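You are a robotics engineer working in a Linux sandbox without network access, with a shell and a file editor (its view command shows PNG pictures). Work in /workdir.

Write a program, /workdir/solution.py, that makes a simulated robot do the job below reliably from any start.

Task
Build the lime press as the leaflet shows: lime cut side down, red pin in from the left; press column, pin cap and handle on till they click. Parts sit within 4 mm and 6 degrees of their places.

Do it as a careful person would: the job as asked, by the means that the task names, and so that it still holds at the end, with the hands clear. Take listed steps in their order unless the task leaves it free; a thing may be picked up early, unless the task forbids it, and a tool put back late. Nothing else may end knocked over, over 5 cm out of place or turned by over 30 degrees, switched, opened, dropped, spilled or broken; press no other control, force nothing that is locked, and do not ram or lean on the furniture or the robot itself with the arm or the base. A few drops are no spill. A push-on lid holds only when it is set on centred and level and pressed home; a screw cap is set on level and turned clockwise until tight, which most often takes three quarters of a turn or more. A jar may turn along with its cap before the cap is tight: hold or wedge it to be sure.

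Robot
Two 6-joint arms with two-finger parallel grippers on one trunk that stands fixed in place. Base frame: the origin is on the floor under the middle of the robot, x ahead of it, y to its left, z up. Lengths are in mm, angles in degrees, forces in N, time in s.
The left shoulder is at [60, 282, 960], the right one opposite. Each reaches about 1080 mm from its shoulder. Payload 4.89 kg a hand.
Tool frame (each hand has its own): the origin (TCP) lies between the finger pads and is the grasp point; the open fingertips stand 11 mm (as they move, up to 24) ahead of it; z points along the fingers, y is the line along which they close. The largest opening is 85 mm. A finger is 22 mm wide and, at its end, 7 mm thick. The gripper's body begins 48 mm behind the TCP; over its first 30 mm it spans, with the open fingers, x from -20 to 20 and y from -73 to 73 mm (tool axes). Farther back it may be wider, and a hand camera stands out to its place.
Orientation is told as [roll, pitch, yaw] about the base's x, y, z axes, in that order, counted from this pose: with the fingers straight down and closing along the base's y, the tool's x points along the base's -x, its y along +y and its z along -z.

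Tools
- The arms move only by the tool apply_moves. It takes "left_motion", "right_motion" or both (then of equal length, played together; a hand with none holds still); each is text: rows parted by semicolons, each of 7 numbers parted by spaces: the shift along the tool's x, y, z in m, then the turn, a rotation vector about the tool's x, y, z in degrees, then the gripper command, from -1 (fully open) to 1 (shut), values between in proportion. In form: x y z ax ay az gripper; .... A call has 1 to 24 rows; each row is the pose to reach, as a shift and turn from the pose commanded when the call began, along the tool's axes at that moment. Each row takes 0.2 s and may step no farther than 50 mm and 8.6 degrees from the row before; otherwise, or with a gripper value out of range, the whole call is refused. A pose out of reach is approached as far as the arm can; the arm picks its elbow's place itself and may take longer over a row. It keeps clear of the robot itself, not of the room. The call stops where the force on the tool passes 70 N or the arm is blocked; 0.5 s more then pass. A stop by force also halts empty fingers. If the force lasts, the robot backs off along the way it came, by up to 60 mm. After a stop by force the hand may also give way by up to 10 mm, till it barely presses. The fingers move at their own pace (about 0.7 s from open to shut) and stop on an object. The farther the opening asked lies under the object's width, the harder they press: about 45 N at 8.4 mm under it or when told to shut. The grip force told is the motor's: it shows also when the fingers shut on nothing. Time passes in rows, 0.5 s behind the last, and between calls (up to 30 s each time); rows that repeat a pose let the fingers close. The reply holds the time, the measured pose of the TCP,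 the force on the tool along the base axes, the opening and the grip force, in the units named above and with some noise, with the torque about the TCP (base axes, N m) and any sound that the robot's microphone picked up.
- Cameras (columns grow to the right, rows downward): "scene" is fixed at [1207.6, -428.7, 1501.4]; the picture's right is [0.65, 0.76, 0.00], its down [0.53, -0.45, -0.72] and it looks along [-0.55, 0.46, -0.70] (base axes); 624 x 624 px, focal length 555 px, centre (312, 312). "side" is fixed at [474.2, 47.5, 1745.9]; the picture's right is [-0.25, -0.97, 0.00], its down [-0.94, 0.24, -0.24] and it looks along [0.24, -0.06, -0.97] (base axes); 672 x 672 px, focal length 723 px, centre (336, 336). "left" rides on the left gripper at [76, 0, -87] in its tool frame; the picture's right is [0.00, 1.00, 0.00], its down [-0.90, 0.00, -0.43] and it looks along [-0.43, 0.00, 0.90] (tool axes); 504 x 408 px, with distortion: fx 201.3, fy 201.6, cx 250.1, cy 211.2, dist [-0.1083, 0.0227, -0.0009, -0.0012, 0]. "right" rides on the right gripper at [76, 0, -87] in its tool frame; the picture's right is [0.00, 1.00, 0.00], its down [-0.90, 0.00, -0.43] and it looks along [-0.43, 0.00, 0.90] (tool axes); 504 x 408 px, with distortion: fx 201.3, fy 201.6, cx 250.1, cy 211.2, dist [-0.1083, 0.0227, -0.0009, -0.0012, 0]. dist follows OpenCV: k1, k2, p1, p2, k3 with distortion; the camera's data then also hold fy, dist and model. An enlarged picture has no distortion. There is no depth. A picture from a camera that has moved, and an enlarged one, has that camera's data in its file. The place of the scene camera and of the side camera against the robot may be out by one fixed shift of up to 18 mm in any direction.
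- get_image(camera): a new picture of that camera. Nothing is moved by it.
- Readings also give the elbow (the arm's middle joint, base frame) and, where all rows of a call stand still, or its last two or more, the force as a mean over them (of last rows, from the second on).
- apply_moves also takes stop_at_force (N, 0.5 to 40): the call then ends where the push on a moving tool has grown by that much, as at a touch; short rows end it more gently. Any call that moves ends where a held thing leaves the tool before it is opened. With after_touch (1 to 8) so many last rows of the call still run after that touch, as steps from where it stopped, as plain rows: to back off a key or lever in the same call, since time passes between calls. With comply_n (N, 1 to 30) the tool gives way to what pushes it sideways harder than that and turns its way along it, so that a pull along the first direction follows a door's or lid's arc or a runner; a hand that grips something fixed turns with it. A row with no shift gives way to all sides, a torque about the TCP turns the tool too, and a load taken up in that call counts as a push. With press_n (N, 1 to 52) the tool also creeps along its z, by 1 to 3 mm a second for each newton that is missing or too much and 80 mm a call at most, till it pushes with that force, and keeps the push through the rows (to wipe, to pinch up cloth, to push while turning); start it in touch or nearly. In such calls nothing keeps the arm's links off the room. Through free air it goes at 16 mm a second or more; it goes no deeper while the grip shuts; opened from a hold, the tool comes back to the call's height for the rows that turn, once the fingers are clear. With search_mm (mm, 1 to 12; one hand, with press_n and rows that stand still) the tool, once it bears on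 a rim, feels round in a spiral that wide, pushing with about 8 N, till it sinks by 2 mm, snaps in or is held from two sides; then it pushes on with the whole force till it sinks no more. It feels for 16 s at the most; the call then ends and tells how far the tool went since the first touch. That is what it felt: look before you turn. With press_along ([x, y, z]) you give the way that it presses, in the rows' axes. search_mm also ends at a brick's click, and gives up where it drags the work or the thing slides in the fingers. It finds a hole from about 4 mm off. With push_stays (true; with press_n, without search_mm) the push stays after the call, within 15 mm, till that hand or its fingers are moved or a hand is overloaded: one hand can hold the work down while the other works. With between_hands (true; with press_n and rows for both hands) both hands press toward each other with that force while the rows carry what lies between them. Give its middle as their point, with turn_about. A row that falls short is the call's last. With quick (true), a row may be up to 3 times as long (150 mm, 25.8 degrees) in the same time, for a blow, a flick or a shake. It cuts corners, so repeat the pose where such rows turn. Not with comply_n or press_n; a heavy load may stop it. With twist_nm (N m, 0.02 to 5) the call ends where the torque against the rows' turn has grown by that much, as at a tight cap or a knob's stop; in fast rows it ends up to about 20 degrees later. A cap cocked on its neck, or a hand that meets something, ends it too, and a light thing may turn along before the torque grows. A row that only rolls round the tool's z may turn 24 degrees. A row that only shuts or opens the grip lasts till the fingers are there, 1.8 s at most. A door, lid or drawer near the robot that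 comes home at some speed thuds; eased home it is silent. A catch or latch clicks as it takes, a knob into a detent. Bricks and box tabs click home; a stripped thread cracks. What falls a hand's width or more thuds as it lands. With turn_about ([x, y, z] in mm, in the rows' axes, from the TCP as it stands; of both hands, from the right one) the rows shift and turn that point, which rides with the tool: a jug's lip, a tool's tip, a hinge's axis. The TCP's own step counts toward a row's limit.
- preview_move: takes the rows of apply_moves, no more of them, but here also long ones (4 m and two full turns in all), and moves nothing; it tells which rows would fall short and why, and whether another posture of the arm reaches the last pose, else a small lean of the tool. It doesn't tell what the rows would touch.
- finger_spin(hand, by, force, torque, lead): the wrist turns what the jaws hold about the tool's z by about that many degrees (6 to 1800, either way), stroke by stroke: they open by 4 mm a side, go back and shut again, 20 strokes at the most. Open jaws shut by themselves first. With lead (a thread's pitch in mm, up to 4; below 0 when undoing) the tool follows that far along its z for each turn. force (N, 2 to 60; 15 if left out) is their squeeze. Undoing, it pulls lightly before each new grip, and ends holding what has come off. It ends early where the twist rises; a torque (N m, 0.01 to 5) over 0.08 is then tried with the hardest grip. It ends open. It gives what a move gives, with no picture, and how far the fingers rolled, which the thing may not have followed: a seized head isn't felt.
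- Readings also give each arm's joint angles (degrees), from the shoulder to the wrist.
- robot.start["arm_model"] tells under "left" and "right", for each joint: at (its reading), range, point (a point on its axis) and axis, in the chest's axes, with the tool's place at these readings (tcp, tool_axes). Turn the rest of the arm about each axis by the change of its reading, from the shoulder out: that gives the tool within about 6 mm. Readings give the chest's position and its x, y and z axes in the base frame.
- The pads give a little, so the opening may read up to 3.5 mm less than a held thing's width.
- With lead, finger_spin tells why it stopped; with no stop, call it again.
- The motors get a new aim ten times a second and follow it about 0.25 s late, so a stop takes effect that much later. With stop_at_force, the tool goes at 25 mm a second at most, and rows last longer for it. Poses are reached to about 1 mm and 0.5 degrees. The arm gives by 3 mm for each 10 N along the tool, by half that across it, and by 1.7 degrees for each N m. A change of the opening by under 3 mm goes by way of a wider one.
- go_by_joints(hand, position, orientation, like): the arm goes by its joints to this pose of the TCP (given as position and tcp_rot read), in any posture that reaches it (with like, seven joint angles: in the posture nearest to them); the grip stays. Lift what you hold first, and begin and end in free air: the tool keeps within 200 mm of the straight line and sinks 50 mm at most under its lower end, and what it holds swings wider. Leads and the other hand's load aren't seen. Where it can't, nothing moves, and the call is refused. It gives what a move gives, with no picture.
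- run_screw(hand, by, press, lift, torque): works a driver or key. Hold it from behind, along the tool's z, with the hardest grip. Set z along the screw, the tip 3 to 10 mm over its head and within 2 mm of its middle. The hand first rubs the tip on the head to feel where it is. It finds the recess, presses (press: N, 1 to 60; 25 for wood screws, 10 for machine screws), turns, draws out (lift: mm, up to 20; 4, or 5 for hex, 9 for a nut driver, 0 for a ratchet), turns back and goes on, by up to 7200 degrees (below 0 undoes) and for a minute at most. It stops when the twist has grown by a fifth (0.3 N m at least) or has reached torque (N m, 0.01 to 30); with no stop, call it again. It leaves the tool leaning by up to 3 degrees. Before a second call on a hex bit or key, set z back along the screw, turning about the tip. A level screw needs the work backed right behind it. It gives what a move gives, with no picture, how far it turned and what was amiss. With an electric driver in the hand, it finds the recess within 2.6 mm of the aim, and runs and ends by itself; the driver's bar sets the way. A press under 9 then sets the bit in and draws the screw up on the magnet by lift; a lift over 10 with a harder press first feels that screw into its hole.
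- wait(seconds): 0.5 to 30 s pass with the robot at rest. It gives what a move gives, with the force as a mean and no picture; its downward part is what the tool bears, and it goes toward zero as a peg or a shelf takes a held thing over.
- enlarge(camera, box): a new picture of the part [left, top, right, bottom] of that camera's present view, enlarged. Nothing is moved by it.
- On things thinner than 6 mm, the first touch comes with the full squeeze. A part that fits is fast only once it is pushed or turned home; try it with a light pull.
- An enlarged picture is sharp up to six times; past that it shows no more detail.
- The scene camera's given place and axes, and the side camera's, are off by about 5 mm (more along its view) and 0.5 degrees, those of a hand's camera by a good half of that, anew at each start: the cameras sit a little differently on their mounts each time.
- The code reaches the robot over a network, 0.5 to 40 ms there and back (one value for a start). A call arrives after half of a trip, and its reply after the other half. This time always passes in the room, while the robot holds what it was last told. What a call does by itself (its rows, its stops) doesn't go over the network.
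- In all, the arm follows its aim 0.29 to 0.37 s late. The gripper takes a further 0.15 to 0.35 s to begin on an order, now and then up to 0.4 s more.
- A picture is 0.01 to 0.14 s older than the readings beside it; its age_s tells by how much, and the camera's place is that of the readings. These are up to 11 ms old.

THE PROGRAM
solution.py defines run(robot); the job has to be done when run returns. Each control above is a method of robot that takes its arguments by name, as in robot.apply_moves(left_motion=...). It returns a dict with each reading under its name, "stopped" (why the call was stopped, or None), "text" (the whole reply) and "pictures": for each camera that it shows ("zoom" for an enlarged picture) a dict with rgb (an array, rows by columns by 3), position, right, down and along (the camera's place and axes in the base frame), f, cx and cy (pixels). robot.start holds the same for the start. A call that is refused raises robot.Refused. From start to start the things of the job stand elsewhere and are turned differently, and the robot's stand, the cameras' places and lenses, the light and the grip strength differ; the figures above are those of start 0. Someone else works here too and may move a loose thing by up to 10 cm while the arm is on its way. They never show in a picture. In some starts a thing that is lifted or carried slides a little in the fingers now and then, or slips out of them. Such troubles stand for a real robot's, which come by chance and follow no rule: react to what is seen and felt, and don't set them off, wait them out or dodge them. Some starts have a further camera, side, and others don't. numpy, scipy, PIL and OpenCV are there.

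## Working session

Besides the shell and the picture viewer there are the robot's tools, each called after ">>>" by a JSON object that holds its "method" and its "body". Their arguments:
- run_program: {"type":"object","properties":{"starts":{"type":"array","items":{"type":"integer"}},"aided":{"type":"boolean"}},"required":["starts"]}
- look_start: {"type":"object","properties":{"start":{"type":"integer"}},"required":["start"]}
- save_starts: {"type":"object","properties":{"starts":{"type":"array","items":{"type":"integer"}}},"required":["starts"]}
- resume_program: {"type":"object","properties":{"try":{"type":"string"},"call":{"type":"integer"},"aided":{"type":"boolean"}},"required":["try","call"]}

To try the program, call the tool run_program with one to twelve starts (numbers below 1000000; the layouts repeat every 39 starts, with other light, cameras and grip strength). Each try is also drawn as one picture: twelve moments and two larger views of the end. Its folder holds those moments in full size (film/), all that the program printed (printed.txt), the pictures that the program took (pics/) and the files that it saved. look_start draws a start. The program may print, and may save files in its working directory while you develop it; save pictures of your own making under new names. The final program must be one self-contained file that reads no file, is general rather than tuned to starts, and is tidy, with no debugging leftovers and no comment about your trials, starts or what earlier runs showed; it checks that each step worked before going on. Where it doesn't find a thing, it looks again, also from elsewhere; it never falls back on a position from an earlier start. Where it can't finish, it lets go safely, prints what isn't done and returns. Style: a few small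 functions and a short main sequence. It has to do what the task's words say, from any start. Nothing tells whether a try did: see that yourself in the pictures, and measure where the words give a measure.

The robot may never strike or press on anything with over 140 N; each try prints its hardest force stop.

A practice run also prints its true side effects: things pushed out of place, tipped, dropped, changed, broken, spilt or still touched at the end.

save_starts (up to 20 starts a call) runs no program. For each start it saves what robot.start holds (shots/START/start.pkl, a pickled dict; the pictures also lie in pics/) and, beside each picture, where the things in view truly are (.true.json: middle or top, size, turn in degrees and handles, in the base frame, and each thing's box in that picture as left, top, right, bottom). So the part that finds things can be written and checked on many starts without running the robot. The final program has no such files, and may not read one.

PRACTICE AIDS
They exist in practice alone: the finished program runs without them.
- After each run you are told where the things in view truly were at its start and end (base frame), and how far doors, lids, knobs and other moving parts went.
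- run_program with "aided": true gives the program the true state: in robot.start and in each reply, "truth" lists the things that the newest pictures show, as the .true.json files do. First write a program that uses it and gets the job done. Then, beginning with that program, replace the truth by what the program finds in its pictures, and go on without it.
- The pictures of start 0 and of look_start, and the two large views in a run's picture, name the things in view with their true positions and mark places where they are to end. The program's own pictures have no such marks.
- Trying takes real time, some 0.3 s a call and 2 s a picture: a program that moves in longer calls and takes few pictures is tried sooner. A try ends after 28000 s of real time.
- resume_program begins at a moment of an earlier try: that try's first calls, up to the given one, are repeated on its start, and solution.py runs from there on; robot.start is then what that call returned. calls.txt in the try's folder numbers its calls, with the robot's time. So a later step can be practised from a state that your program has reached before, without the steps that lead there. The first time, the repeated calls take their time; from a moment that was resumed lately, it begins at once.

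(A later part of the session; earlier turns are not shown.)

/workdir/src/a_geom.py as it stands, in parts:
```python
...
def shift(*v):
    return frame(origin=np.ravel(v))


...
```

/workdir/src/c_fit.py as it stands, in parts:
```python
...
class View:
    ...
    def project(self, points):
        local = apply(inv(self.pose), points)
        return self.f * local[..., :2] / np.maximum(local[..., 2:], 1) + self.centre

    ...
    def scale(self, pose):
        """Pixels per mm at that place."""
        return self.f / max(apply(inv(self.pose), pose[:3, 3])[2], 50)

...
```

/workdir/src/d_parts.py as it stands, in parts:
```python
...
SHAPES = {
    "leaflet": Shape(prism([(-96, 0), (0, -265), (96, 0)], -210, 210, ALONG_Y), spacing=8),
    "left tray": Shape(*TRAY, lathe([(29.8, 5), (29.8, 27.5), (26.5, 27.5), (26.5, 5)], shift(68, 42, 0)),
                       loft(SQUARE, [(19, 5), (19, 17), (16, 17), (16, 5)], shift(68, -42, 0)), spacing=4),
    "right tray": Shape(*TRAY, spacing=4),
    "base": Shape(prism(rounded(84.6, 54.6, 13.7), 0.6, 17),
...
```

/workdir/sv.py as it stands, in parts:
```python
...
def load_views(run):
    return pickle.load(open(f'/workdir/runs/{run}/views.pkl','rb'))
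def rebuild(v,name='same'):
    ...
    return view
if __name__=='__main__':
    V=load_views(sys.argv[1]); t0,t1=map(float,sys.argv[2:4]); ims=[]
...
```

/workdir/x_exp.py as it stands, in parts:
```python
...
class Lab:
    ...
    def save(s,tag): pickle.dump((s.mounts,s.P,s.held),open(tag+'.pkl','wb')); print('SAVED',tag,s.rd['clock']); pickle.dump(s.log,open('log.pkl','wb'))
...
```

>>> {"method": "run_program", "body": {"starts": [0,2,6,7,9,11,13,15,16,18,20,24], "aided": true}}

```text
start 0: the program ran to its end; ended at 711 s after 382 calls; force stops 0; side effects: none; picture: runs/037_start0/film.png
truly, at the start (base frame, mm): press base middle [803.0, 11.0, 749.0], turned -101.0 degrees; juice beaker middle [814.0, -309.0, 766.0], turned -137.0 degrees; ring bracket middle [732.0, 260.0, 762.0], turned 98.0 degrees; press funnel middle [952.0, 211.0, 756.0], turned -95.0 degrees; press strainer middle [706.0, -361.0, 748.0], turned -83.0 degrees; key lime half middle [635.0, -40.0, 751.0], turned -61.0 degrees; press lever middle [801.0, -125.0, 759.0], turned -90.0 degrees; pivot pin middle [702.0, 161.0, 756.0], turned 90.0 degrees; press column middle [638.0, 41.0, 812.0], turned 52.0 degrees; pin cap middle [674.0, -135.0, 756.0], turned 92.0 degrees; lever handle middle [702.0, -185.0, 757.0], turned -90.0 degrees; left press parts tray middle [762.0, 210.0, 754.0], turned -90.0 degrees; right press parts tray middle [762.0, -180.0, 748.0], turned -90.0 degrees
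truly, at the end (base frame, mm): press base middle [803.0, 11.0, 749.0], turned -101.0 degrees; juice beaker middle [783.0, 16.0, 778.0], turned -148.0 degrees; ring bracket middle [887.0, 28.0, 779.0], turned -39.0 degrees; press funnel middle [859.0, 84.0, 756.0], turned -99.0 degrees; press strainer middle [783.0, 18.0, 812.0], turned -29.0 degrees; key lime half middle [704.0, 55.0, 751.0], turned -135.0 degrees; press lever middle [864.0, -51.0, 771.0], turned -127.0 degrees; pivot pin middle [702.0, 161.0, 756.0], turned 90.0 degrees; press column middle [857.0, 1.0, 818.0], turned 79.0 degrees; pin cap middle [674.0, -135.0, 756.0], turned 89.0 degrees; lever handle middle [702.0, -185.0, 757.0], turned -90.0 degrees
INJECTED drop of bracket at 187 [849.6   7.4 961.5] -> ([887.0, 28.0, 779.0], -39.0, 90)
    bracket [887.0, 28.0, 779.0] 90 base [802.5  11.8 739.7]
INJECTED drop of funnel at 297 [837.9  81.2 940. ] -> ([859.0, 84.0, 756.0], -99.0, 2)
    funnel [859.0, 84.0, 756.0] 2 base [802.5  11.8 739.7]
INJECTED drop of strainer at 406 [782.9  14.4 874.9] -> ([785.0, 14.0, 812.0], -26.0, 0)
    strainer [785.0, 14.0, 812.0] 0 base [802.5  11.8 739.7]
INJECTED drop of lime at 518 [782.2  17.1 890. ] -> ([766.0, 9.0, 831.0], -56.0, 0)
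    lime [766.0, 9.0, 831.0] 0 base [802.5  11.8 739.7]
INJECTED drop of lever at 623 [821.2   7.5 943. ] -> ([864.0, -51.0, 771.0], -127.0, 64)
    lever [864.0, -51.0, 771.0] 64 base [802.5  11.8 739.7]
clock 711 cpu 65

start 2: the program ran to its end; ended at 612 s after 331 calls; force stops 0; side effects: none; picture: runs/037_start2/film.png
truly, at the start (base frame, mm): press base middle [764.0, -50.0, 749.0], turned -92.0 degrees; juice beaker middle [769.0, -276.0, 771.0], turned 104.0 degrees; ring bracket middle [664.0, 200.0, 762.0], turned -90.0 degrees; press funnel middle [780.0, 202.0, 762.0], turned -90.0 degrees; press strainer middle [601.0, -396.0, 748.0], turned 99.0 degrees; key lime half middle [725.0, -404.0, 751.0], turned -75.0 degrees; press lever middle [751.0, -175.0, 759.0], turned -90.0 degrees; pivot pin middle [652.0, 111.0, 756.0], turned 90.0 degrees; press column middle [771.0, 302.0, 812.0], turned -7.0 degrees; pin cap middle [624.0, -185.0, 756.0], turned 96.0 degrees; lever handle middle [652.0, -235.0, 757.0], turned -90.0 degrees; left press parts tray middle [712.0, 160.0, 754.0], turned -90.0 degrees; right press parts tray middle [712.0, -230.0, 748.0], turned -90.0 degrees
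truly, at the end (base frame, mm): press base middle [764.0, -50.0, 749.0], turned -92.0 degrees; juice beaker middle [754.0, -145.0, 777.0], turned 124.0 degrees; ring bracket middle [801.0, -113.0, 768.0], turned 66.0 degrees; press funnel middle [734.0, -45.0, 774.0], turned -92.0 degrees; press strainer middle [659.0, -260.0, 765.0], turned 114.0 degrees; key lime half middle [725.0, -404.0, 751.0], turned -75.0 degrees; press lever middle [751.0, -176.0, 759.0], turned -89.0 degrees; pivot pin middle [652.0, 111.0, 756.0], turned 90.0 degrees; press column middle [745.0, -4.0, 777.0], turned -128.0 degrees; pin cap middle [624.0, -185.0, 756.0], turned 44.0 degrees; lever handle middle [652.0, -235.0, 757.0], turned -90.0 degrees
INJECTED drop of column at 83 [816.8 -54.1 883.4] -> ([819.0, -53.0, 819.0], -92.0, 1)
    column [745.0, -3.0, 777.0] 87 base [764.2 -50.6 739.9]
INJECTED drop of beaker at 195 [743.7 -72.2 840.7] -> ([751.0, -123.0, 781.0], 118.0, 9)
    beaker [751.0, -123.0, 781.0] 9 base [764.1 -50.  740. ]
INJECTED drop of bracket at 304 [817.4 -52.4 944.6] -> ([801.0, -113.0, 768.0], 66.0, 153)
    bracket [801.0, -113.0, 768.0] 153 base [764.1 -50.  740. ]
INJECTED drop of funnel at 420 [742.7 -49.  870.1] -> ([734.0, -45.0, 774.0], -92.0, 37)
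    funnel [734.0, -45.0, 774.0] 37 base [764.1 -50.  740. ]
INJECTED drop of strainer at 525 [ 676.7 -213.7  813.7] -> ([659.0, -260.0, 765.0], 114.0, 32)
    strainer [659.0, -260.0, 765.0] 32 base [764.1 -50.  740. ]
clock 612 cpu 51

start 6: the program ran to its end; ended at 583 s after 317 calls; force stops 0; side effects: none; picture: runs/037_start6/film.png
truly, at the start (base frame, mm): press base middle [748.0, -5.0, 749.0], turned -92.0 degrees; juice beaker middle [844.0, -225.0, 771.0], turned -90.0 degrees; ring bracket middle [714.0, 250.0, 762.0], turned -90.0 degrees; press funnel middle [839.0, 132.0, 763.0], turned 64.0 degrees; press strainer middle [916.0, 13.0, 748.0], turned 107.0 degrees; key lime half middle [777.0, -362.0, 751.0], turned -24.0 degrees; press lever middle [801.0, -125.0, 759.0], turned -90.0 degrees; pivot pin middle [702.0, 161.0, 756.0], turned 90.0 degrees; press column middle [919.0, 160.0, 812.0], turned -58.0 degrees; pin cap middle [674.0, -135.0, 756.0], turned 97.0 degrees; lever handle middle [702.0, -185.0, 757.0], turned -90.0 degrees; left press parts tray middle [762.0, 210.0, 754.0], turned -90.0 degrees; right press parts tray middle [762.0, -180.0, 748.0], turned -90.0 degrees
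truly, at the end (base frame, mm): press base middle [748.0, -5.0, 749.0], turned -92.0 degrees; juice beaker middle [728.0, -5.0, 778.0], turned -92.0 degrees; ring bracket middle [751.0, -6.0, 835.0], turned -92.0 degrees; press funnel middle [722.0, -5.0, 820.0], turned 76.0 degrees; press strainer middle [721.0, -6.0, 837.0], turned 166.0 degrees; key lime half middle [760.0, -236.0, 756.0], turned -26.0 degrees; press lever middle [801.0, -125.0, 759.0], turned -90.0 degrees; pivot pin middle [702.0, 161.0, 756.0], turned 90.0 degrees; press column middle [796.0, -7.0, 819.0], turned -92.0 degrees; pin cap middle [674.0, -135.0, 756.0], turned 92.0 degrees; lever handle middle [702.0, -185.0, 757.0], turned -90.0 degrees
INJECTED drop of funnel at 250 [729.3  -2.9 865.9] -> ([728.0, -5.0, 827.0], 64.0, 1)
    funnel [728.0, -5.0, 827.0] 1 base [747.1  -6.1 740.4]
INJECTED drop of strainer at 362 [724.3  -1.9 874. ] -> ([721.0, -6.0, 837.0], 166.0, 7)
    strainer [721.0, -6.0, 837.0] 7 base [747.1  -6.1 740.4]
    lime [760.0, -236.0, 756.0] 0 base [747.1  -6.1 740.4]
lever the column was not where it had been
clock 584 cpu 59

start 7: the program ran to its end; ended at 861 s after 461 calls; force stops 0; side effects: none; picture: runs/037_start7/film.png
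truly, at the start (base frame, mm): press base middle [673.0, -31.0, 749.0], turned -102.0 degrees; juice beaker middle [812.0, -358.0, 766.0], turned -70.0 degrees; ring bracket middle [773.0, 308.0, 757.0], turned 88.0 degrees; press funnel middle [610.0, 332.0, 756.0], turned 24.0 degrees; press strainer middle [593.0, -292.0, 753.0], turned 176.0 degrees; key lime half middle [621.0, -413.0, 751.0], turned -44.0 degrees; press lever middle [701.0, -175.0, 759.0], turned -90.0 degrees; pivot pin middle [602.0, 111.0, 756.0], turned 90.0 degrees; press column middle [807.0, 221.0, 812.0], turned -90.0 degrees; pin cap middle [574.0, -185.0, 756.0], turned 89.0 degrees; lever handle middle [602.0, -235.0, 757.0], turned -90.0 degrees; left press parts tray middle [662.0, 160.0, 754.0], turned -90.0 degrees; right press parts tray middle [662.0, -230.0, 748.0], turned -90.0 degrees; lime press leaflet middle [999.0, 21.0, 873.0], turned -97.0 degrees
truly, at the end (base frame, mm): press base middle [673.0, -31.0, 749.0], turned -102.0 degrees; juice beaker middle [653.0, -28.0, 778.0], turned -38.0 degrees; ring bracket middle [684.0, -34.0, 838.0], turned -102.0 degrees; press funnel middle [653.0, -28.0, 826.0], turned 11.0 degrees; press strainer middle [623.0, -148.0, 758.0], turned 79.0 degrees; key lime half middle [656.0, -29.0, 826.0], turned -170.0 degrees; press lever middle [668.0, -33.0, 860.0], turned -99.0 degrees; pivot pin middle [641.0, 61.0, 757.0], turned -75.0 degrees; press column middle [726.0, -43.0, 818.0], turned -102.0 degrees; pin cap middle [718.0, -81.0, 769.0], turned -6.0 degrees; lever handle middle [602.0, -235.0, 757.0], turned -90.0 degrees
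add part: the right hand did not arrive (out of reach)
INJECTED drop of strainer at 344 [653.  -25.5 889.7] -> ([623.0, -148.0, 758.0], 79.0, 168)
    strainer [623.0, -148.0, 758.0] 168 base [672.9 -30.4 739.9]
INJECTED drop of lime at 452 [654.  -24.4 881.6] -> ([654.0, -30.0, 826.0], 172.0, 165)
    lime [654.0, -30.0, 826.0] 165 base [672.9 -30.4 739.9]
INJECTED drop of lever at 558 [695.4 -36.8 923.3] -> ([668.0, -32.0, 860.0], -99.0, 111)
    lever [668.0, -32.0, 860.0] 111 base [672.9 -30.4 739.9]
    pin [641.0, 61.0, 757.0] 88 base [672.9 -30.4 739.9]
INJECTED drop of cap at 774 [715.6 -94.1 898.5] -> ([718.0, -81.0, 769.0], -6.0, 90)
    cap [718.0, -81.0, 769.0] 90 base [672.9 -30.4 739.9]
clock 861 cpu 81

start 9: the program ran to its end; ended at 664 s after 359 calls; force stops 0; side effects: none; picture: runs/037_start9/film.png
truly, at the start (base frame, mm): press base middle [810.0, 7.0, 749.0], turned -85.0 degrees; juice beaker middle [973.0, -183.0, 766.0], turned -4.0 degrees; ring bracket middle [831.0, 219.0, 762.0], turned 2.0 degrees; press funnel middle [923.0, 189.0, 763.0], turned -15.0 degrees; press strainer middle [880.0, -344.0, 748.0], turned 110.0 degrees; key lime half middle [799.0, -380.0, 751.0], turned -118.0 degrees; press lever middle [851.0, -125.0, 759.0], turned -90.0 degrees; pivot pin middle [753.0, 160.0, 756.0], turned 91.0 degrees; press column middle [964.0, -43.0, 812.0], turned -176.0 degrees; pin cap middle [724.0, -135.0, 756.0], turned 92.0 degrees; lever handle middle [752.0, -185.0, 757.0], turned -90.0 degrees; right press parts tray middle [812.0, -180.0, 748.0], turned -90.0 degrees; left press parts tray middle [811.0, 211.0, 754.0], turned -88.0 degrees
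truly, at the end (base frame, mm): press base middle [810.0, 7.0, 749.0], turned -85.0 degrees; juice beaker middle [790.0, 5.0, 778.0], turned 0.0 degrees; ring bracket middle [817.0, 85.0, 773.0], turned -57.0 degrees; press funnel middle [789.0, 4.0, 810.0], turned -42.0 degrees; press strainer middle [790.0, 4.0, 827.0], turned 135.0 degrees; key lime half middle [799.0, -380.0, 751.0], turned -118.0 degrees; press lever middle [851.0, -125.0, 759.0], turned -90.0 degrees; pivot pin middle [753.0, 160.0, 756.0], turned 92.0 degrees; press column middle [871.0, -46.0, 772.0], turned 86.0 degrees; pin cap middle [724.0, -135.0, 756.0], turned 92.0 degrees; lever handle middle [752.0, -185.0, 757.0], turned -90.0 degrees
INJECTED drop of column at 85 [865.3   5.8 873.6] -> ([865.0, 12.0, 818.0], -85.0, 0)
    column [876.0, -9.0, 822.0] 21 base [809.9   6.7 739.8]
INJECTED drop of beaker at 205 [785.    2.6 810.4] -> ([790.0, 5.0, 779.0], 4.0, 0)
    beaker [790.0, 5.0, 778.0] 0 base [809.9   6.5 739.6]
INJECTED drop of bracket at 314 [854.9  77.9 948. ] -> ([817.0, 85.0, 773.0], -57.0, 5)
    bracket [817.0, 85.0, 773.0] 5 base [809.9   6.5 739.6]
INJECTED drop of funnel at 429 [789.    3.3 871. ] -> ([790.0, 4.0, 810.0], -41.0, 2)
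    funnel [790.0, 4.0, 810.0] 2 base [809.9   6.5 739.6]
INJECTED drop of strainer at 574 [787.    4.5 877.9] -> ([790.0, 4.0, 827.0], 135.0, 2)
    strainer [790.0, 4.0, 827.0] 2 base [809.9   6.5 739.6]
clock 664 cpu 50

start 11: the program ran to its end; ended at 680 s after 374 calls; force stops 0; side effects: none; picture: runs/037_start11/film.png
truly, at the start (base frame, mm): press base middle [743.0, -34.0, 749.0], turned 111.0 degrees; juice beaker middle [862.0, -276.0, 771.0], turned -178.0 degrees; ring bracket middle [764.0, 200.0, 762.0], turned -90.0 degrees; press funnel middle [806.0, 316.0, 756.0], turned -113.0 degrees; press strainer middle [900.0, -404.0, 748.0], turned -60.0 degrees; key lime half middle [798.0, -412.0, 751.0], turned 30.0 degrees; press lever middle [881.0, -184.0, 759.0], turned -102.0 degrees; pivot pin middle [752.0, 111.0, 756.0], turned 90.0 degrees; press column middle [972.0, 144.0, 812.0], turned 140.0 degrees; pin cap middle [755.0, -168.0, 756.0], turned 82.0 degrees; lever handle middle [772.0, -222.0, 757.0], turned -102.0 degrees; left press parts tray middle [812.0, 160.0, 754.0], turned -90.0 degrees
truly, at the end (base frame, mm): press base middle [743.0, -40.0, 749.0], turned -89.0 degrees; juice beaker middle [722.0, -40.0, 778.0], turned -179.0 degrees; ring bracket middle [754.0, -39.0, 838.0], turned -89.0 degrees; press funnel middle [722.0, -39.0, 827.0], turned -136.0 degrees; press strainer middle [712.0, -173.0, 748.0], turned -142.0 degrees; key lime half middle [722.0, -38.0, 833.0], turned 18.0 degrees; press lever middle [945.0, -218.0, 759.0], turned -116.0 degrees; pivot pin middle [750.0, 116.0, 756.0], turned 87.0 degrees; press column middle [798.0, -39.0, 818.0], turned 91.0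 degrees; pin cap middle [827.0, -171.0, 756.0], turned 155.0 degrees; lever handle middle [830.0, -228.0, 757.0], turned -116.0 degrees
INJECTED drop of strainer at 377 [718.8 -41.7 897.4] -> ([712.0, -173.0, 748.0], -142.0, 0)
    strainer [712.0, -173.0, 748.0] 0 base [742.2 -40.1 740.1]
INJECTED drop of lime at 485 [723.3 -40.8 881.6] -> ([722.0, -38.0, 833.0], 18.0, 2)
    lime [722.0, -38.0, 833.0] 2 base [742.2 -40.1 740.1]
lever the lever is no longer where it was
clock 680 cpu 76

start 13: the program ran to its end; ended at 826 s after 441 calls; force stops 0; side effects: none; picture: runs/037_start13/film.png
truly, at the start (base frame, mm): press base middle [832.0, 7.0, 749.0], turned -80.0 degrees; juice beaker middle [834.0, -218.0, 771.0], turned 75.0 degrees; ring bracket middle [764.0, 250.0, 762.0], turned -90.0 degrees; press funnel middle [970.0, 281.0, 756.0], turned 75.0 degrees; press strainer middle [851.0, -354.0, 748.0], turned -49.0 degrees; key lime half middle [694.0, 13.0, 751.0], turned -82.0 degrees; press lever middle [851.0, -125.0, 759.0], turned -90.0 degrees; pivot pin middle [752.0, 161.0, 756.0], turned 90.0 degrees; press column middle [802.0, 350.0, 812.0], turned -93.0 degrees; pin cap middle [724.0, -135.0, 756.0], turned 93.0 degrees; lever handle middle [752.0, -185.0, 757.0], turned -90.0 degrees; left press parts tray middle [812.0, 210.0, 754.0], turned -90.0 degrees; right press parts tray middle [812.0, -180.0, 748.0], turned -90.0 degrees
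truly, at the end (base frame, mm): press base middle [832.0, 7.0, 749.0], turned -80.0 degrees; juice beaker middle [812.0, 4.0, 778.0], turned 99.0 degrees; ring bracket middle [843.0, 9.0, 838.0], turned -80.0 degrees; press funnel middle [812.0, 4.0, 826.0], turned 70.0 degrees; press strainer middle [811.0, 4.0, 843.0], turned -3.0 degrees; key lime half middle [811.0, 3.0, 857.0], turned -73.0 degrees; press lever middle [830.0, 7.0, 873.0], turned -80.0 degrees; pivot pin middle [849.0, 90.0, 748.0], turned 8.0 degrees; press column middle [886.0, 17.0, 818.0], turned -80.0 degrees; pin cap middle [893.0, -26.0, 765.0], turned -66.0 degrees; lever handle middle [711.0, -1.0, 752.0], turned -80.0 degrees
add part: the lime is no longer where it was
INJECTED drop of pin at 513 [855.4 119.3 916.7] -> ([849.0, 90.0, 748.0], 8.0, 100)
    pin [849.0, 90.0, 748.0] 100 base [831.5   7.8 739.5]
INJECTED drop of cap at 626 [891.8 -46.7 891.2] -> ([893.0, -26.0, 765.0], -66.0, 0)
    cap [893.0, -26.0, 765.0] 0 base [831.5   7.8 739.5]
INJECTED drop of handle at 737 [712.4 -13.  889.3] -> ([711.0, -1.0, 752.0], -80.0, 90)
    handle [711.0, -1.0, 752.0] 90 base [831.5   7.8 739.5]
clock 826 cpu 87

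start 15: the program ran to its end; ended at 756 s after 406 calls; force stops 0; side effects: none; picture: runs/037_start15/film.png
truly, at the start (base frame, mm): press base middle [747.0, 29.0, 749.0], turned -97.0 degrees; juice beaker middle [584.0, -330.0, 766.0], turned 121.0 degrees; ring bracket middle [664.0, 250.0, 762.0], turned -90.0 degrees; press funnel middle [600.0, 28.0, 756.0], turned 160.0 degrees; press strainer middle [833.0, -308.0, 748.0], turned -121.0 degrees; key lime half middle [736.0, -336.0, 751.0], turned 94.0 degrees; press lever middle [751.0, -125.0, 759.0], turned -91.0 degrees; pivot pin middle [652.0, 161.0, 756.0], turned 90.0 degrees; press column middle [874.0, 195.0, 812.0], turned -17.0 degrees; pin cap middle [624.0, -135.0, 756.0], turned 92.0 degrees; lever handle middle [652.0, -185.0, 757.0], turned -90.0 degrees; left press parts tray middle [712.0, 210.0, 754.0], turned -90.0 degrees; right press parts tray middle [712.0, -180.0, 748.0], turned -90.0 degrees
truly, at the end (base frame, mm): press base middle [747.0, 28.0, 749.0], turned -97.0 degrees; juice beaker middle [728.0, 31.0, 778.0], turned 112.0 degrees; ring bracket middle [759.0, 27.0, 838.0], turned -97.0 degrees; press funnel middle [728.0, 31.0, 826.0], turned 154.0 degrees; press strainer middle [728.0, 32.0, 843.0], turned -51.0 degrees; key lime half middle [728.0, 31.0, 857.0], turned 143.0 degrees; press lever middle [745.0, 29.0, 873.0], turned -97.0 degrees; pivot pin middle [795.0, 107.0, 757.0], turned -171.0 degrees; press column middle [802.0, 22.0, 818.0], turned -97.0 degrees; pin cap middle [797.0, -23.0, 769.0], turned -9.0 degrees; lever handle middle [653.0, 61.0, 764.0], turned -119.0 degrees
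INJECTED drop of pin at 446 [812.1 116.3 913.4] -> ([795.0, 107.0, 757.0], -171.0, 87)
    pin [795.0, 107.0, 757.0] 87 base [746.4  28.1 740.1]
INJECTED drop of cap at 558 [795.8 -31.8 894. ] -> ([797.0, -23.0, 769.0], -9.0, 90)
    cap [797.0, -23.0, 769.0] 90 base [746.4  28.1 740.1]
INJECTED drop of handle at 668 [627.2  44.7 889.7] -> ([653.0, 61.0, 764.0], -119.0, 117)
    handle [653.0, 61.0, 764.0] 117 base [746.4  28.1 740.1]
clock 756 cpu 78

start 16: the program ran to its end; ended at 442 s after 231 calls; force stops 0; side effects: none; picture: runs/037_start16/film.png
truly, at the start (base frame, mm): press base middle [783.0, 25.0, 749.0], turned -95.0 degrees; juice beaker middle [799.0, -337.0, 766.0], turned 8.0 degrees; ring bracket middle [714.0, 250.0, 762.0], turned -90.0 degrees; press funnel middle [874.0, 364.0, 756.0], turned -17.0 degrees; press strainer middle [720.0, -248.0, 753.0], turned -127.0 degrees; key lime half middle [629.0, -314.0, 751.0], turned -17.0 degrees; press lever middle [801.0, -125.0, 759.0], turned -90.0 degrees; pivot pin middle [702.0, 161.0, 756.0], turned 90.0 degrees; press column middle [630.0, 88.0, 812.0], turned -144.0 degrees; pin cap middle [674.0, -135.0, 756.0], turned 89.0 degrees; lever handle middle [702.0, -185.0, 757.0], turned -90.0 degrees; left press parts tray middle [762.0, 210.0, 754.0], turned -90.0 degrees; right press parts tray middle [762.0, -180.0, 748.0], turned -90.0 degrees
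truly, at the end (base frame, mm): press base middle [783.0, 25.0, 749.0], turned -95.0 degrees; juice beaker middle [784.0, -180.0, 771.0], turned 10.0 degrees; ring bracket middle [765.0, 112.0, 763.0], turned -123.0 degrees; press funnel middle [875.0, 366.0, 756.0], turned -25.0 degrees; press strainer middle [720.0, -248.0, 753.0], turned -126.0 degrees; key lime half middle [629.0, -314.0, 751.0], turned -17.0 degrees; press lever middle [801.0, -125.0, 759.0], turned -90.0 degrees; pivot pin middle [702.0, 164.0, 756.0], turned 90.0 degrees; press column middle [838.0, 20.0, 819.0], turned -95.0 degrees; pin cap middle [674.0, -135.0, 756.0], turned 91.0 degrees; lever handle middle [702.0, -185.0, 757.0], turned -90.0 degrees
INJECTED drop of column at 88 [837.2  19.9 871.7] -> ([838.0, 20.0, 818.0], -95.0, 0)
    column [838.0, 20.0, 819.0] 0 base [783.5  24.4 739.3]
INJECTED drop of beaker at 201 [ 776.8 -130.9  843.7] -> ([784.0, -180.0, 771.0], 10.0, 0)
    beaker [784.0, -180.0, 771.0] 0 base [782.9  25.2 740. ]
INJECTED drop of bracket at 312 [835.7  19.1 952. ] -> ([765.0, 112.0, 763.0], -123.0, 162)
    bracket [765.0, 112.0, 763.0] 162 base [782.9  25.2 740. ]
funnel the left hand did not arrive (stopped in row 4 (left hand): the held thing left the tool; the commanded pose is now the measured one)
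clock 442 cpu 32

start 18: the program ran to its end; ended at 621 s after 334 calls; force stops 0; side effects: none; picture: runs/037_start18/film.png
truly, at the start (base frame, mm): press base middle [779.0, -50.0, 749.0], turned -87.0 degrees; juice beaker middle [738.0, -366.0, 766.0], turned 67.0 degrees; ring bracket middle [714.0, 200.0, 762.0], turned -90.0 degrees; press funnel middle [887.0, 284.0, 756.0], turned -27.0 degrees; press strainer middle [776.0, -254.0, 753.0], turned -177.0 degrees; key lime half middle [944.0, -203.0, 751.0], turned 176.0 degrees; press lever middle [801.0, -175.0, 759.0], turned -90.0 degrees; pivot pin middle [702.0, 111.0, 756.0], turned 90.0 degrees; press column middle [762.0, 276.0, 812.0], turned 91.0 degrees; pin cap middle [674.0, -185.0, 756.0], turned 93.0 degrees; lever handle middle [702.0, -235.0, 757.0], turned -90.0 degrees; right press parts tray middle [762.0, -230.0, 748.0], turned -90.0 degrees; left press parts tray middle [762.0, 160.0, 754.0], turned -90.0 degrees
truly, at the end (base frame, mm): press base middle [779.0, -50.0, 749.0], turned -87.0 degrees; juice beaker middle [752.0, -124.0, 779.0], turned 68.0 degrees; ring bracket middle [716.0, -54.0, 756.0], turned -93.0 degrees; press funnel middle [748.0, -57.0, 768.0], turned -48.0 degrees; press strainer middle [746.0, -55.0, 790.0], turned -94.0 degrees; key lime half middle [944.0, -203.0, 751.0], turned 176.0 degrees; press lever middle [801.0, -176.0, 759.0], turned -89.0 degrees; pivot pin middle [702.0, 111.0, 756.0], turned 90.0 degrees; press column middle [834.0, -47.0, 819.0], turned 93.0 degrees; pin cap middle [674.0, -185.0, 756.0], turned 92.0 degrees; lever handle middle [702.0, -235.0, 757.0], turned -90.0 degrees
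INJECTED drop of column at 87 [830.4 -47.3 873.6] -> ([834.0, -47.0, 818.0], 93.0, 0)
    column [840.0, -47.0, 819.0] 6 base [779.8 -49.3 739.7]
INJECTED drop of beaker at 199 [754.2 -94.6 832.6] -> ([752.0, -132.0, 779.0], 75.0, 0)
    beaker [752.0, -132.0, 779.0] 0 base [779.4 -50.1 740.3]
INJECTED drop of bracket at 307 [832.7 -47.  941.7] -> ([715.0, -53.0, 756.0], -93.0, 177)
    bracket [715.0, -53.0, 756.0] 177 base [779.4 -50.1 740.3]
INJECTED drop of funnel at 423 [760.4 -50.  869.3] -> ([749.0, -59.0, 774.0], -48.0, 23)
    funnel [749.0, -59.0, 774.0] 23 base [779.4 -50.1 740.3]
INJECTED drop of strainer at 533 [759.2 -51.4 875.8] -> ([746.0, -55.0, 790.0], -94.0, 164)
    strainer [746.0, -55.0, 790.0] 164 base [779.4 -50.1 740.3]
clock 621 cpu 49

start 20: the program ran to its end; ended at 637 s after 333 calls; force stops 0; side effects: none; picture: runs/037_start20/film.png
truly, at the start (base frame, mm): press base middle [769.0, -71.0, 749.0], turned -86.0 degrees; juice beaker middle [818.0, -411.0, 766.0], turned 95.0 degrees; ring bracket middle [664.0, 150.0, 762.0], turned -90.0 degrees; press funnel middle [780.0, 152.0, 762.0], turned -90.0 degrees; press strainer middle [633.0, -75.0, 748.0], turned 17.0 degrees; key lime half middle [678.0, -478.0, 751.0], turned -122.0 degrees; press lever middle [751.0, -225.0, 759.0], turned -90.0 degrees; pivot pin middle [652.0, 61.0, 756.0], turned 90.0 degrees; press column middle [778.0, 286.0, 812.0], turned 176.0 degrees; pin cap middle [624.0, -235.0, 756.0], turned 92.0 degrees; lever handle middle [652.0, -285.0, 757.0], turned -90.0 degrees; right press parts tray middle [712.0, -280.0, 748.0], turned -90.0 degrees; left press parts tray middle [712.0, 110.0, 754.0], turned -90.0 degrees
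truly, at the end (base frame, mm): press base middle [769.0, -71.0, 749.0], turned -86.0 degrees; juice beaker middle [769.0, -65.0, 782.0], turned 138.0 degrees; ring bracket middle [777.0, -69.0, 858.0], turned -87.0 degrees; press funnel middle [756.0, -1.0, 765.0], turned -81.0 degrees; press strainer middle [661.0, -59.0, 757.0], turned 123.0 degrees; key lime half middle [678.0, -478.0, 751.0], turned -122.0 degrees; press lever middle [751.0, -225.0, 759.0], turned -90.0 degrees; pivot pin middle [652.0, 61.0, 756.0], turned 90.0 degrees; press column middle [824.0, -67.0, 818.0], turned 94.0 degrees; pin cap middle [624.0, -235.0, 756.0], turned 92.0 degrees; lever handle middle [652.0, -285.0, 757.0], turned -90.0 degrees
INJECTED drop of column at 87 [819.3 -67.1 874. ] -> ([824.0, -67.0, 818.0], 94.0, 0)
    column [823.0, -67.0, 818.0] 0 base [768.5 -70.5 740.4]
INJECTED drop of beaker at 206 [745.2 -74.3 809.4] -> ([749.0, -73.0, 779.0], 128.0, 0)
    beaker [768.0, -62.0, 782.0] 78 base [769.1 -71.3 740.1]
INJECTED drop of bracket at 320 [819.9 -66.5 932.1] -> ([776.0, -69.0, 858.0], -88.0, 47)
    bracket [776.0, -69.0, 858.0] 47 base [769.1 -71.3 740.1]
INJECTED drop of funnel at 436 [750.6 -50.1 894.1] -> ([756.0, -1.0, 765.0], -81.0, 9)
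    funnel [756.0, -1.0, 765.0] 9 base [769.1 -71.3 740.1]
INJECTED drop of strainer at 547 [746.9 -73.3 895.6] -> ([661.0, -59.0, 757.0], 123.0, 157)
    strainer [661.0, -59.0, 757.0] 157 base [769.1 -71.3 740.1]
clock 637 cpu 53

start 24: the program ran to its end; ended at 616 s after 332 calls; force stops 0; side effects: lp cup on the floor; picture: runs/037_start24/film.png
truly, at the start (base frame, mm): press base middle [733.0, -36.0, 749.0], turned -86.0 degrees; juice beaker middle [765.0, -382.0, 766.0], turned -133.0 degrees; ring bracket middle [664.0, 200.0, 762.0], turned -90.0 degrees; press funnel middle [865.0, 151.0, 757.0], turned -68.0 degrees; press strainer middle [722.0, -275.0, 753.0], turned -90.0 degrees; key lime half middle [570.0, -355.0, 751.0], turned -86.0 degrees; press lever middle [751.0, -175.0, 759.0], turned -90.0 degrees; pivot pin middle [652.0, 111.0, 756.0], turned 90.0 degrees; press column middle [717.0, 283.0, 812.0], turned -45.0 degrees; pin cap middle [624.0, -185.0, 756.0], turned 93.0 degrees; lever handle middle [652.0, -235.0, 757.0], turned -90.0 degrees; left press parts tray middle [712.0, 160.0, 754.0], turned -90.0 degrees; right press parts tray middle [712.0, -230.0, 748.0], turned -90.0 degrees
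truly, at the end (base frame, mm): press base middle [733.0, -36.0, 749.0], turned -86.0 degrees; juice beaker middle [276.0, -5.0, 26.0], turned -137.0 degrees; ring bracket middle [758.0, -35.0, 774.0], turned -83.0 degrees; press funnel middle [726.0, -39.0, 769.0], turned -96.0 degrees; press strainer middle [716.0, -43.0, 790.0], turned -54.0 degrees; key lime half middle [570.0, -355.0, 751.0], turned -86.0 degrees; press lever middle [751.0, -175.0, 759.0], turned -90.0 degrees; pivot pin middle [652.0, 111.0, 756.0], turned 90.0 degrees; press column middle [678.0, 81.0, 766.0], turned -23.0 degrees; pin cap middle [624.0, -185.0, 756.0], turned 92.0 degrees; lever handle middle [652.0, -235.0, 757.0], turned -90.0 degrees
INJECTED drop of column at 83 [764.8  58.3 893.2] -> ([678.0, 81.0, 766.0], -23.0, 85)
    column [678.0, 81.0, 766.0] 85 base [731.9 -36.1 740.4]
INJECTED drop of beaker at 194 [709.  -39.4 818. ] -> ([721.0, -58.0, 785.0], -90.0, 1)
    beaker [654.0, -31.0, 782.0] 90 base [732.6 -36.2 740. ]
INJECTED drop of bracket at 302 [785.4 -32.8 933.2] -> ([756.0, -34.0, 774.0], -81.0, 0)
    bracket [756.0, -34.0, 774.0] 0 base [732.6 -36.2 740. ]
INJECTED drop of funnel at 418 [707.6 -36.2 874. ] -> ([721.0, -37.0, 771.0], -113.0, 23)
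    funnel [721.0, -37.0, 771.0] 23 base [732.6 -36.2 740. ]
INJECTED drop of strainer at 528 [712.4 -37.8 877. ] -> ([716.0, -43.0, 790.0], -54.0, 33)
    strainer [716.0, -43.0, 790.0] 33 base [732.6 -36.2 740. ]
clock 616 cpu 51
```

```bash
cd /workdir && cat > fs.py <<'EOF'
from sv import *
def samples(runs='037'):
    for f in sorted(glob.glob(f'runs/{runs}*/samples.pkl')):
        run=f.split('/')[1]; V=load_views(run)
        for s in pickle.load(open(f,'rb')):
            a,b,c=s['i']; yield run,s,V[a:b],V[b:c]
if __name__=='__main__':
    ims=[]
    for k,(run,s,wide,close) in enumerate(samples()):
        if not close: continue
        v=rebuild(close[0] if s['spot'][1]>0 else close[5]); c=v.project(np.array(s['truth']['centre'])); r=int(v.scale(shift(s['truth']['centre']))*(35+np.ptp(SHAPES[s['name']].points,axis=0).max()*.5))
        a=cv2.resize(cv2.getRectSubPix(v.rgb,(2*r,2*r),tuple(c)),(200,200),interpolation=cv2.INTER_AREA)
        cv2.putText(a,f"{k} {s['name']} t{s['truth']['tilt']}",(3,14),0,.5,(0,0,255),1); ims.append(a)
    ims+=[0*ims[0]]*(-len(ims)%8)
    Image.fromarray(np.vstack([np.hstack(ims[i:i+8]) for i in range(0,len(ims),8)])).save('v/a.png')
EOF
python3 fs.py; grep -B3 -A3 "no longer" runs/037_start13/log.txt | cut -c1-200; grep -B3 -A3 "out of reach" runs/037_start7/log.txt | cut -c1-200; grep -h confirm runs/037*/log.txt | awk '{print $3,$NF}' | sort | awk '{a[$1]=a[$1]" "$2} END{for(k in a)print k,a[k]}'
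```

```text
 341      vs truth lime [-0.2 -0.7  1.9]  tilt 0
 341 plan lime left 1.2 tilt 0
 350   confirm lime [-13.6   4.9  -0.1  -0.    0.    0. ] 0.08
add part: the lime is no longer where it was
 377 find lime [(0.65, 0.7)]
 377      vs truth lime [ 0.3 -0.3  2.4]  tilt 0
 377 plan lime left 1.2 tilt 0
 168   seen beaker [ 0.1 -0.6  0.3 -0.1 -0.2  0. ] [0.49 0.52]
 168      vs truth beaker [0.3 1.1 0.7]  tilt 0
 168 plan bracket left 1.6 tilt 0
add part: the right hand did not arrive (out of reach)
 175 plan bracket left 1.6 tilt 0
 185   seen column [-0.1 -0.4  0.2  0.  -0.1  0.1] [0.36 0.46]
 185      vs truth column [-0.2 -0.4  0.6] 1 tilt 0
lime  0.08 0.67 0.68 0.69 0.69 0.71 0.72
column  0.5 0.51 0.52 0.52 0.52 0.53 0.53 0.55 0.58 0.59 0.59 0.64
funnel  0.54 0.61 0.67 0.67 0.67 0.7 0.71 0.72 0.72 0.72 0.73 0.75
cap  0.73 0.75 0.79
strainer  0.47 0.59 0.59 0.61 0.61 0.62 0.64 0.65 0.66 0.66 0.7
base  0.79
beaker  0.5 0.52 0.53 0.54 0.55 0.57 0.58 0.6 0.63 0.63 0.64 0.65
pin  0.71 0.74 0.75
lever  0.32 0.51 0.52 0.53 0.63
bracket  0.45 0.46 0.49 0.51 0.51 0.52 0.53 0.53 0.58 0.59 0.64 0.65
handle  0.52 0.55
```

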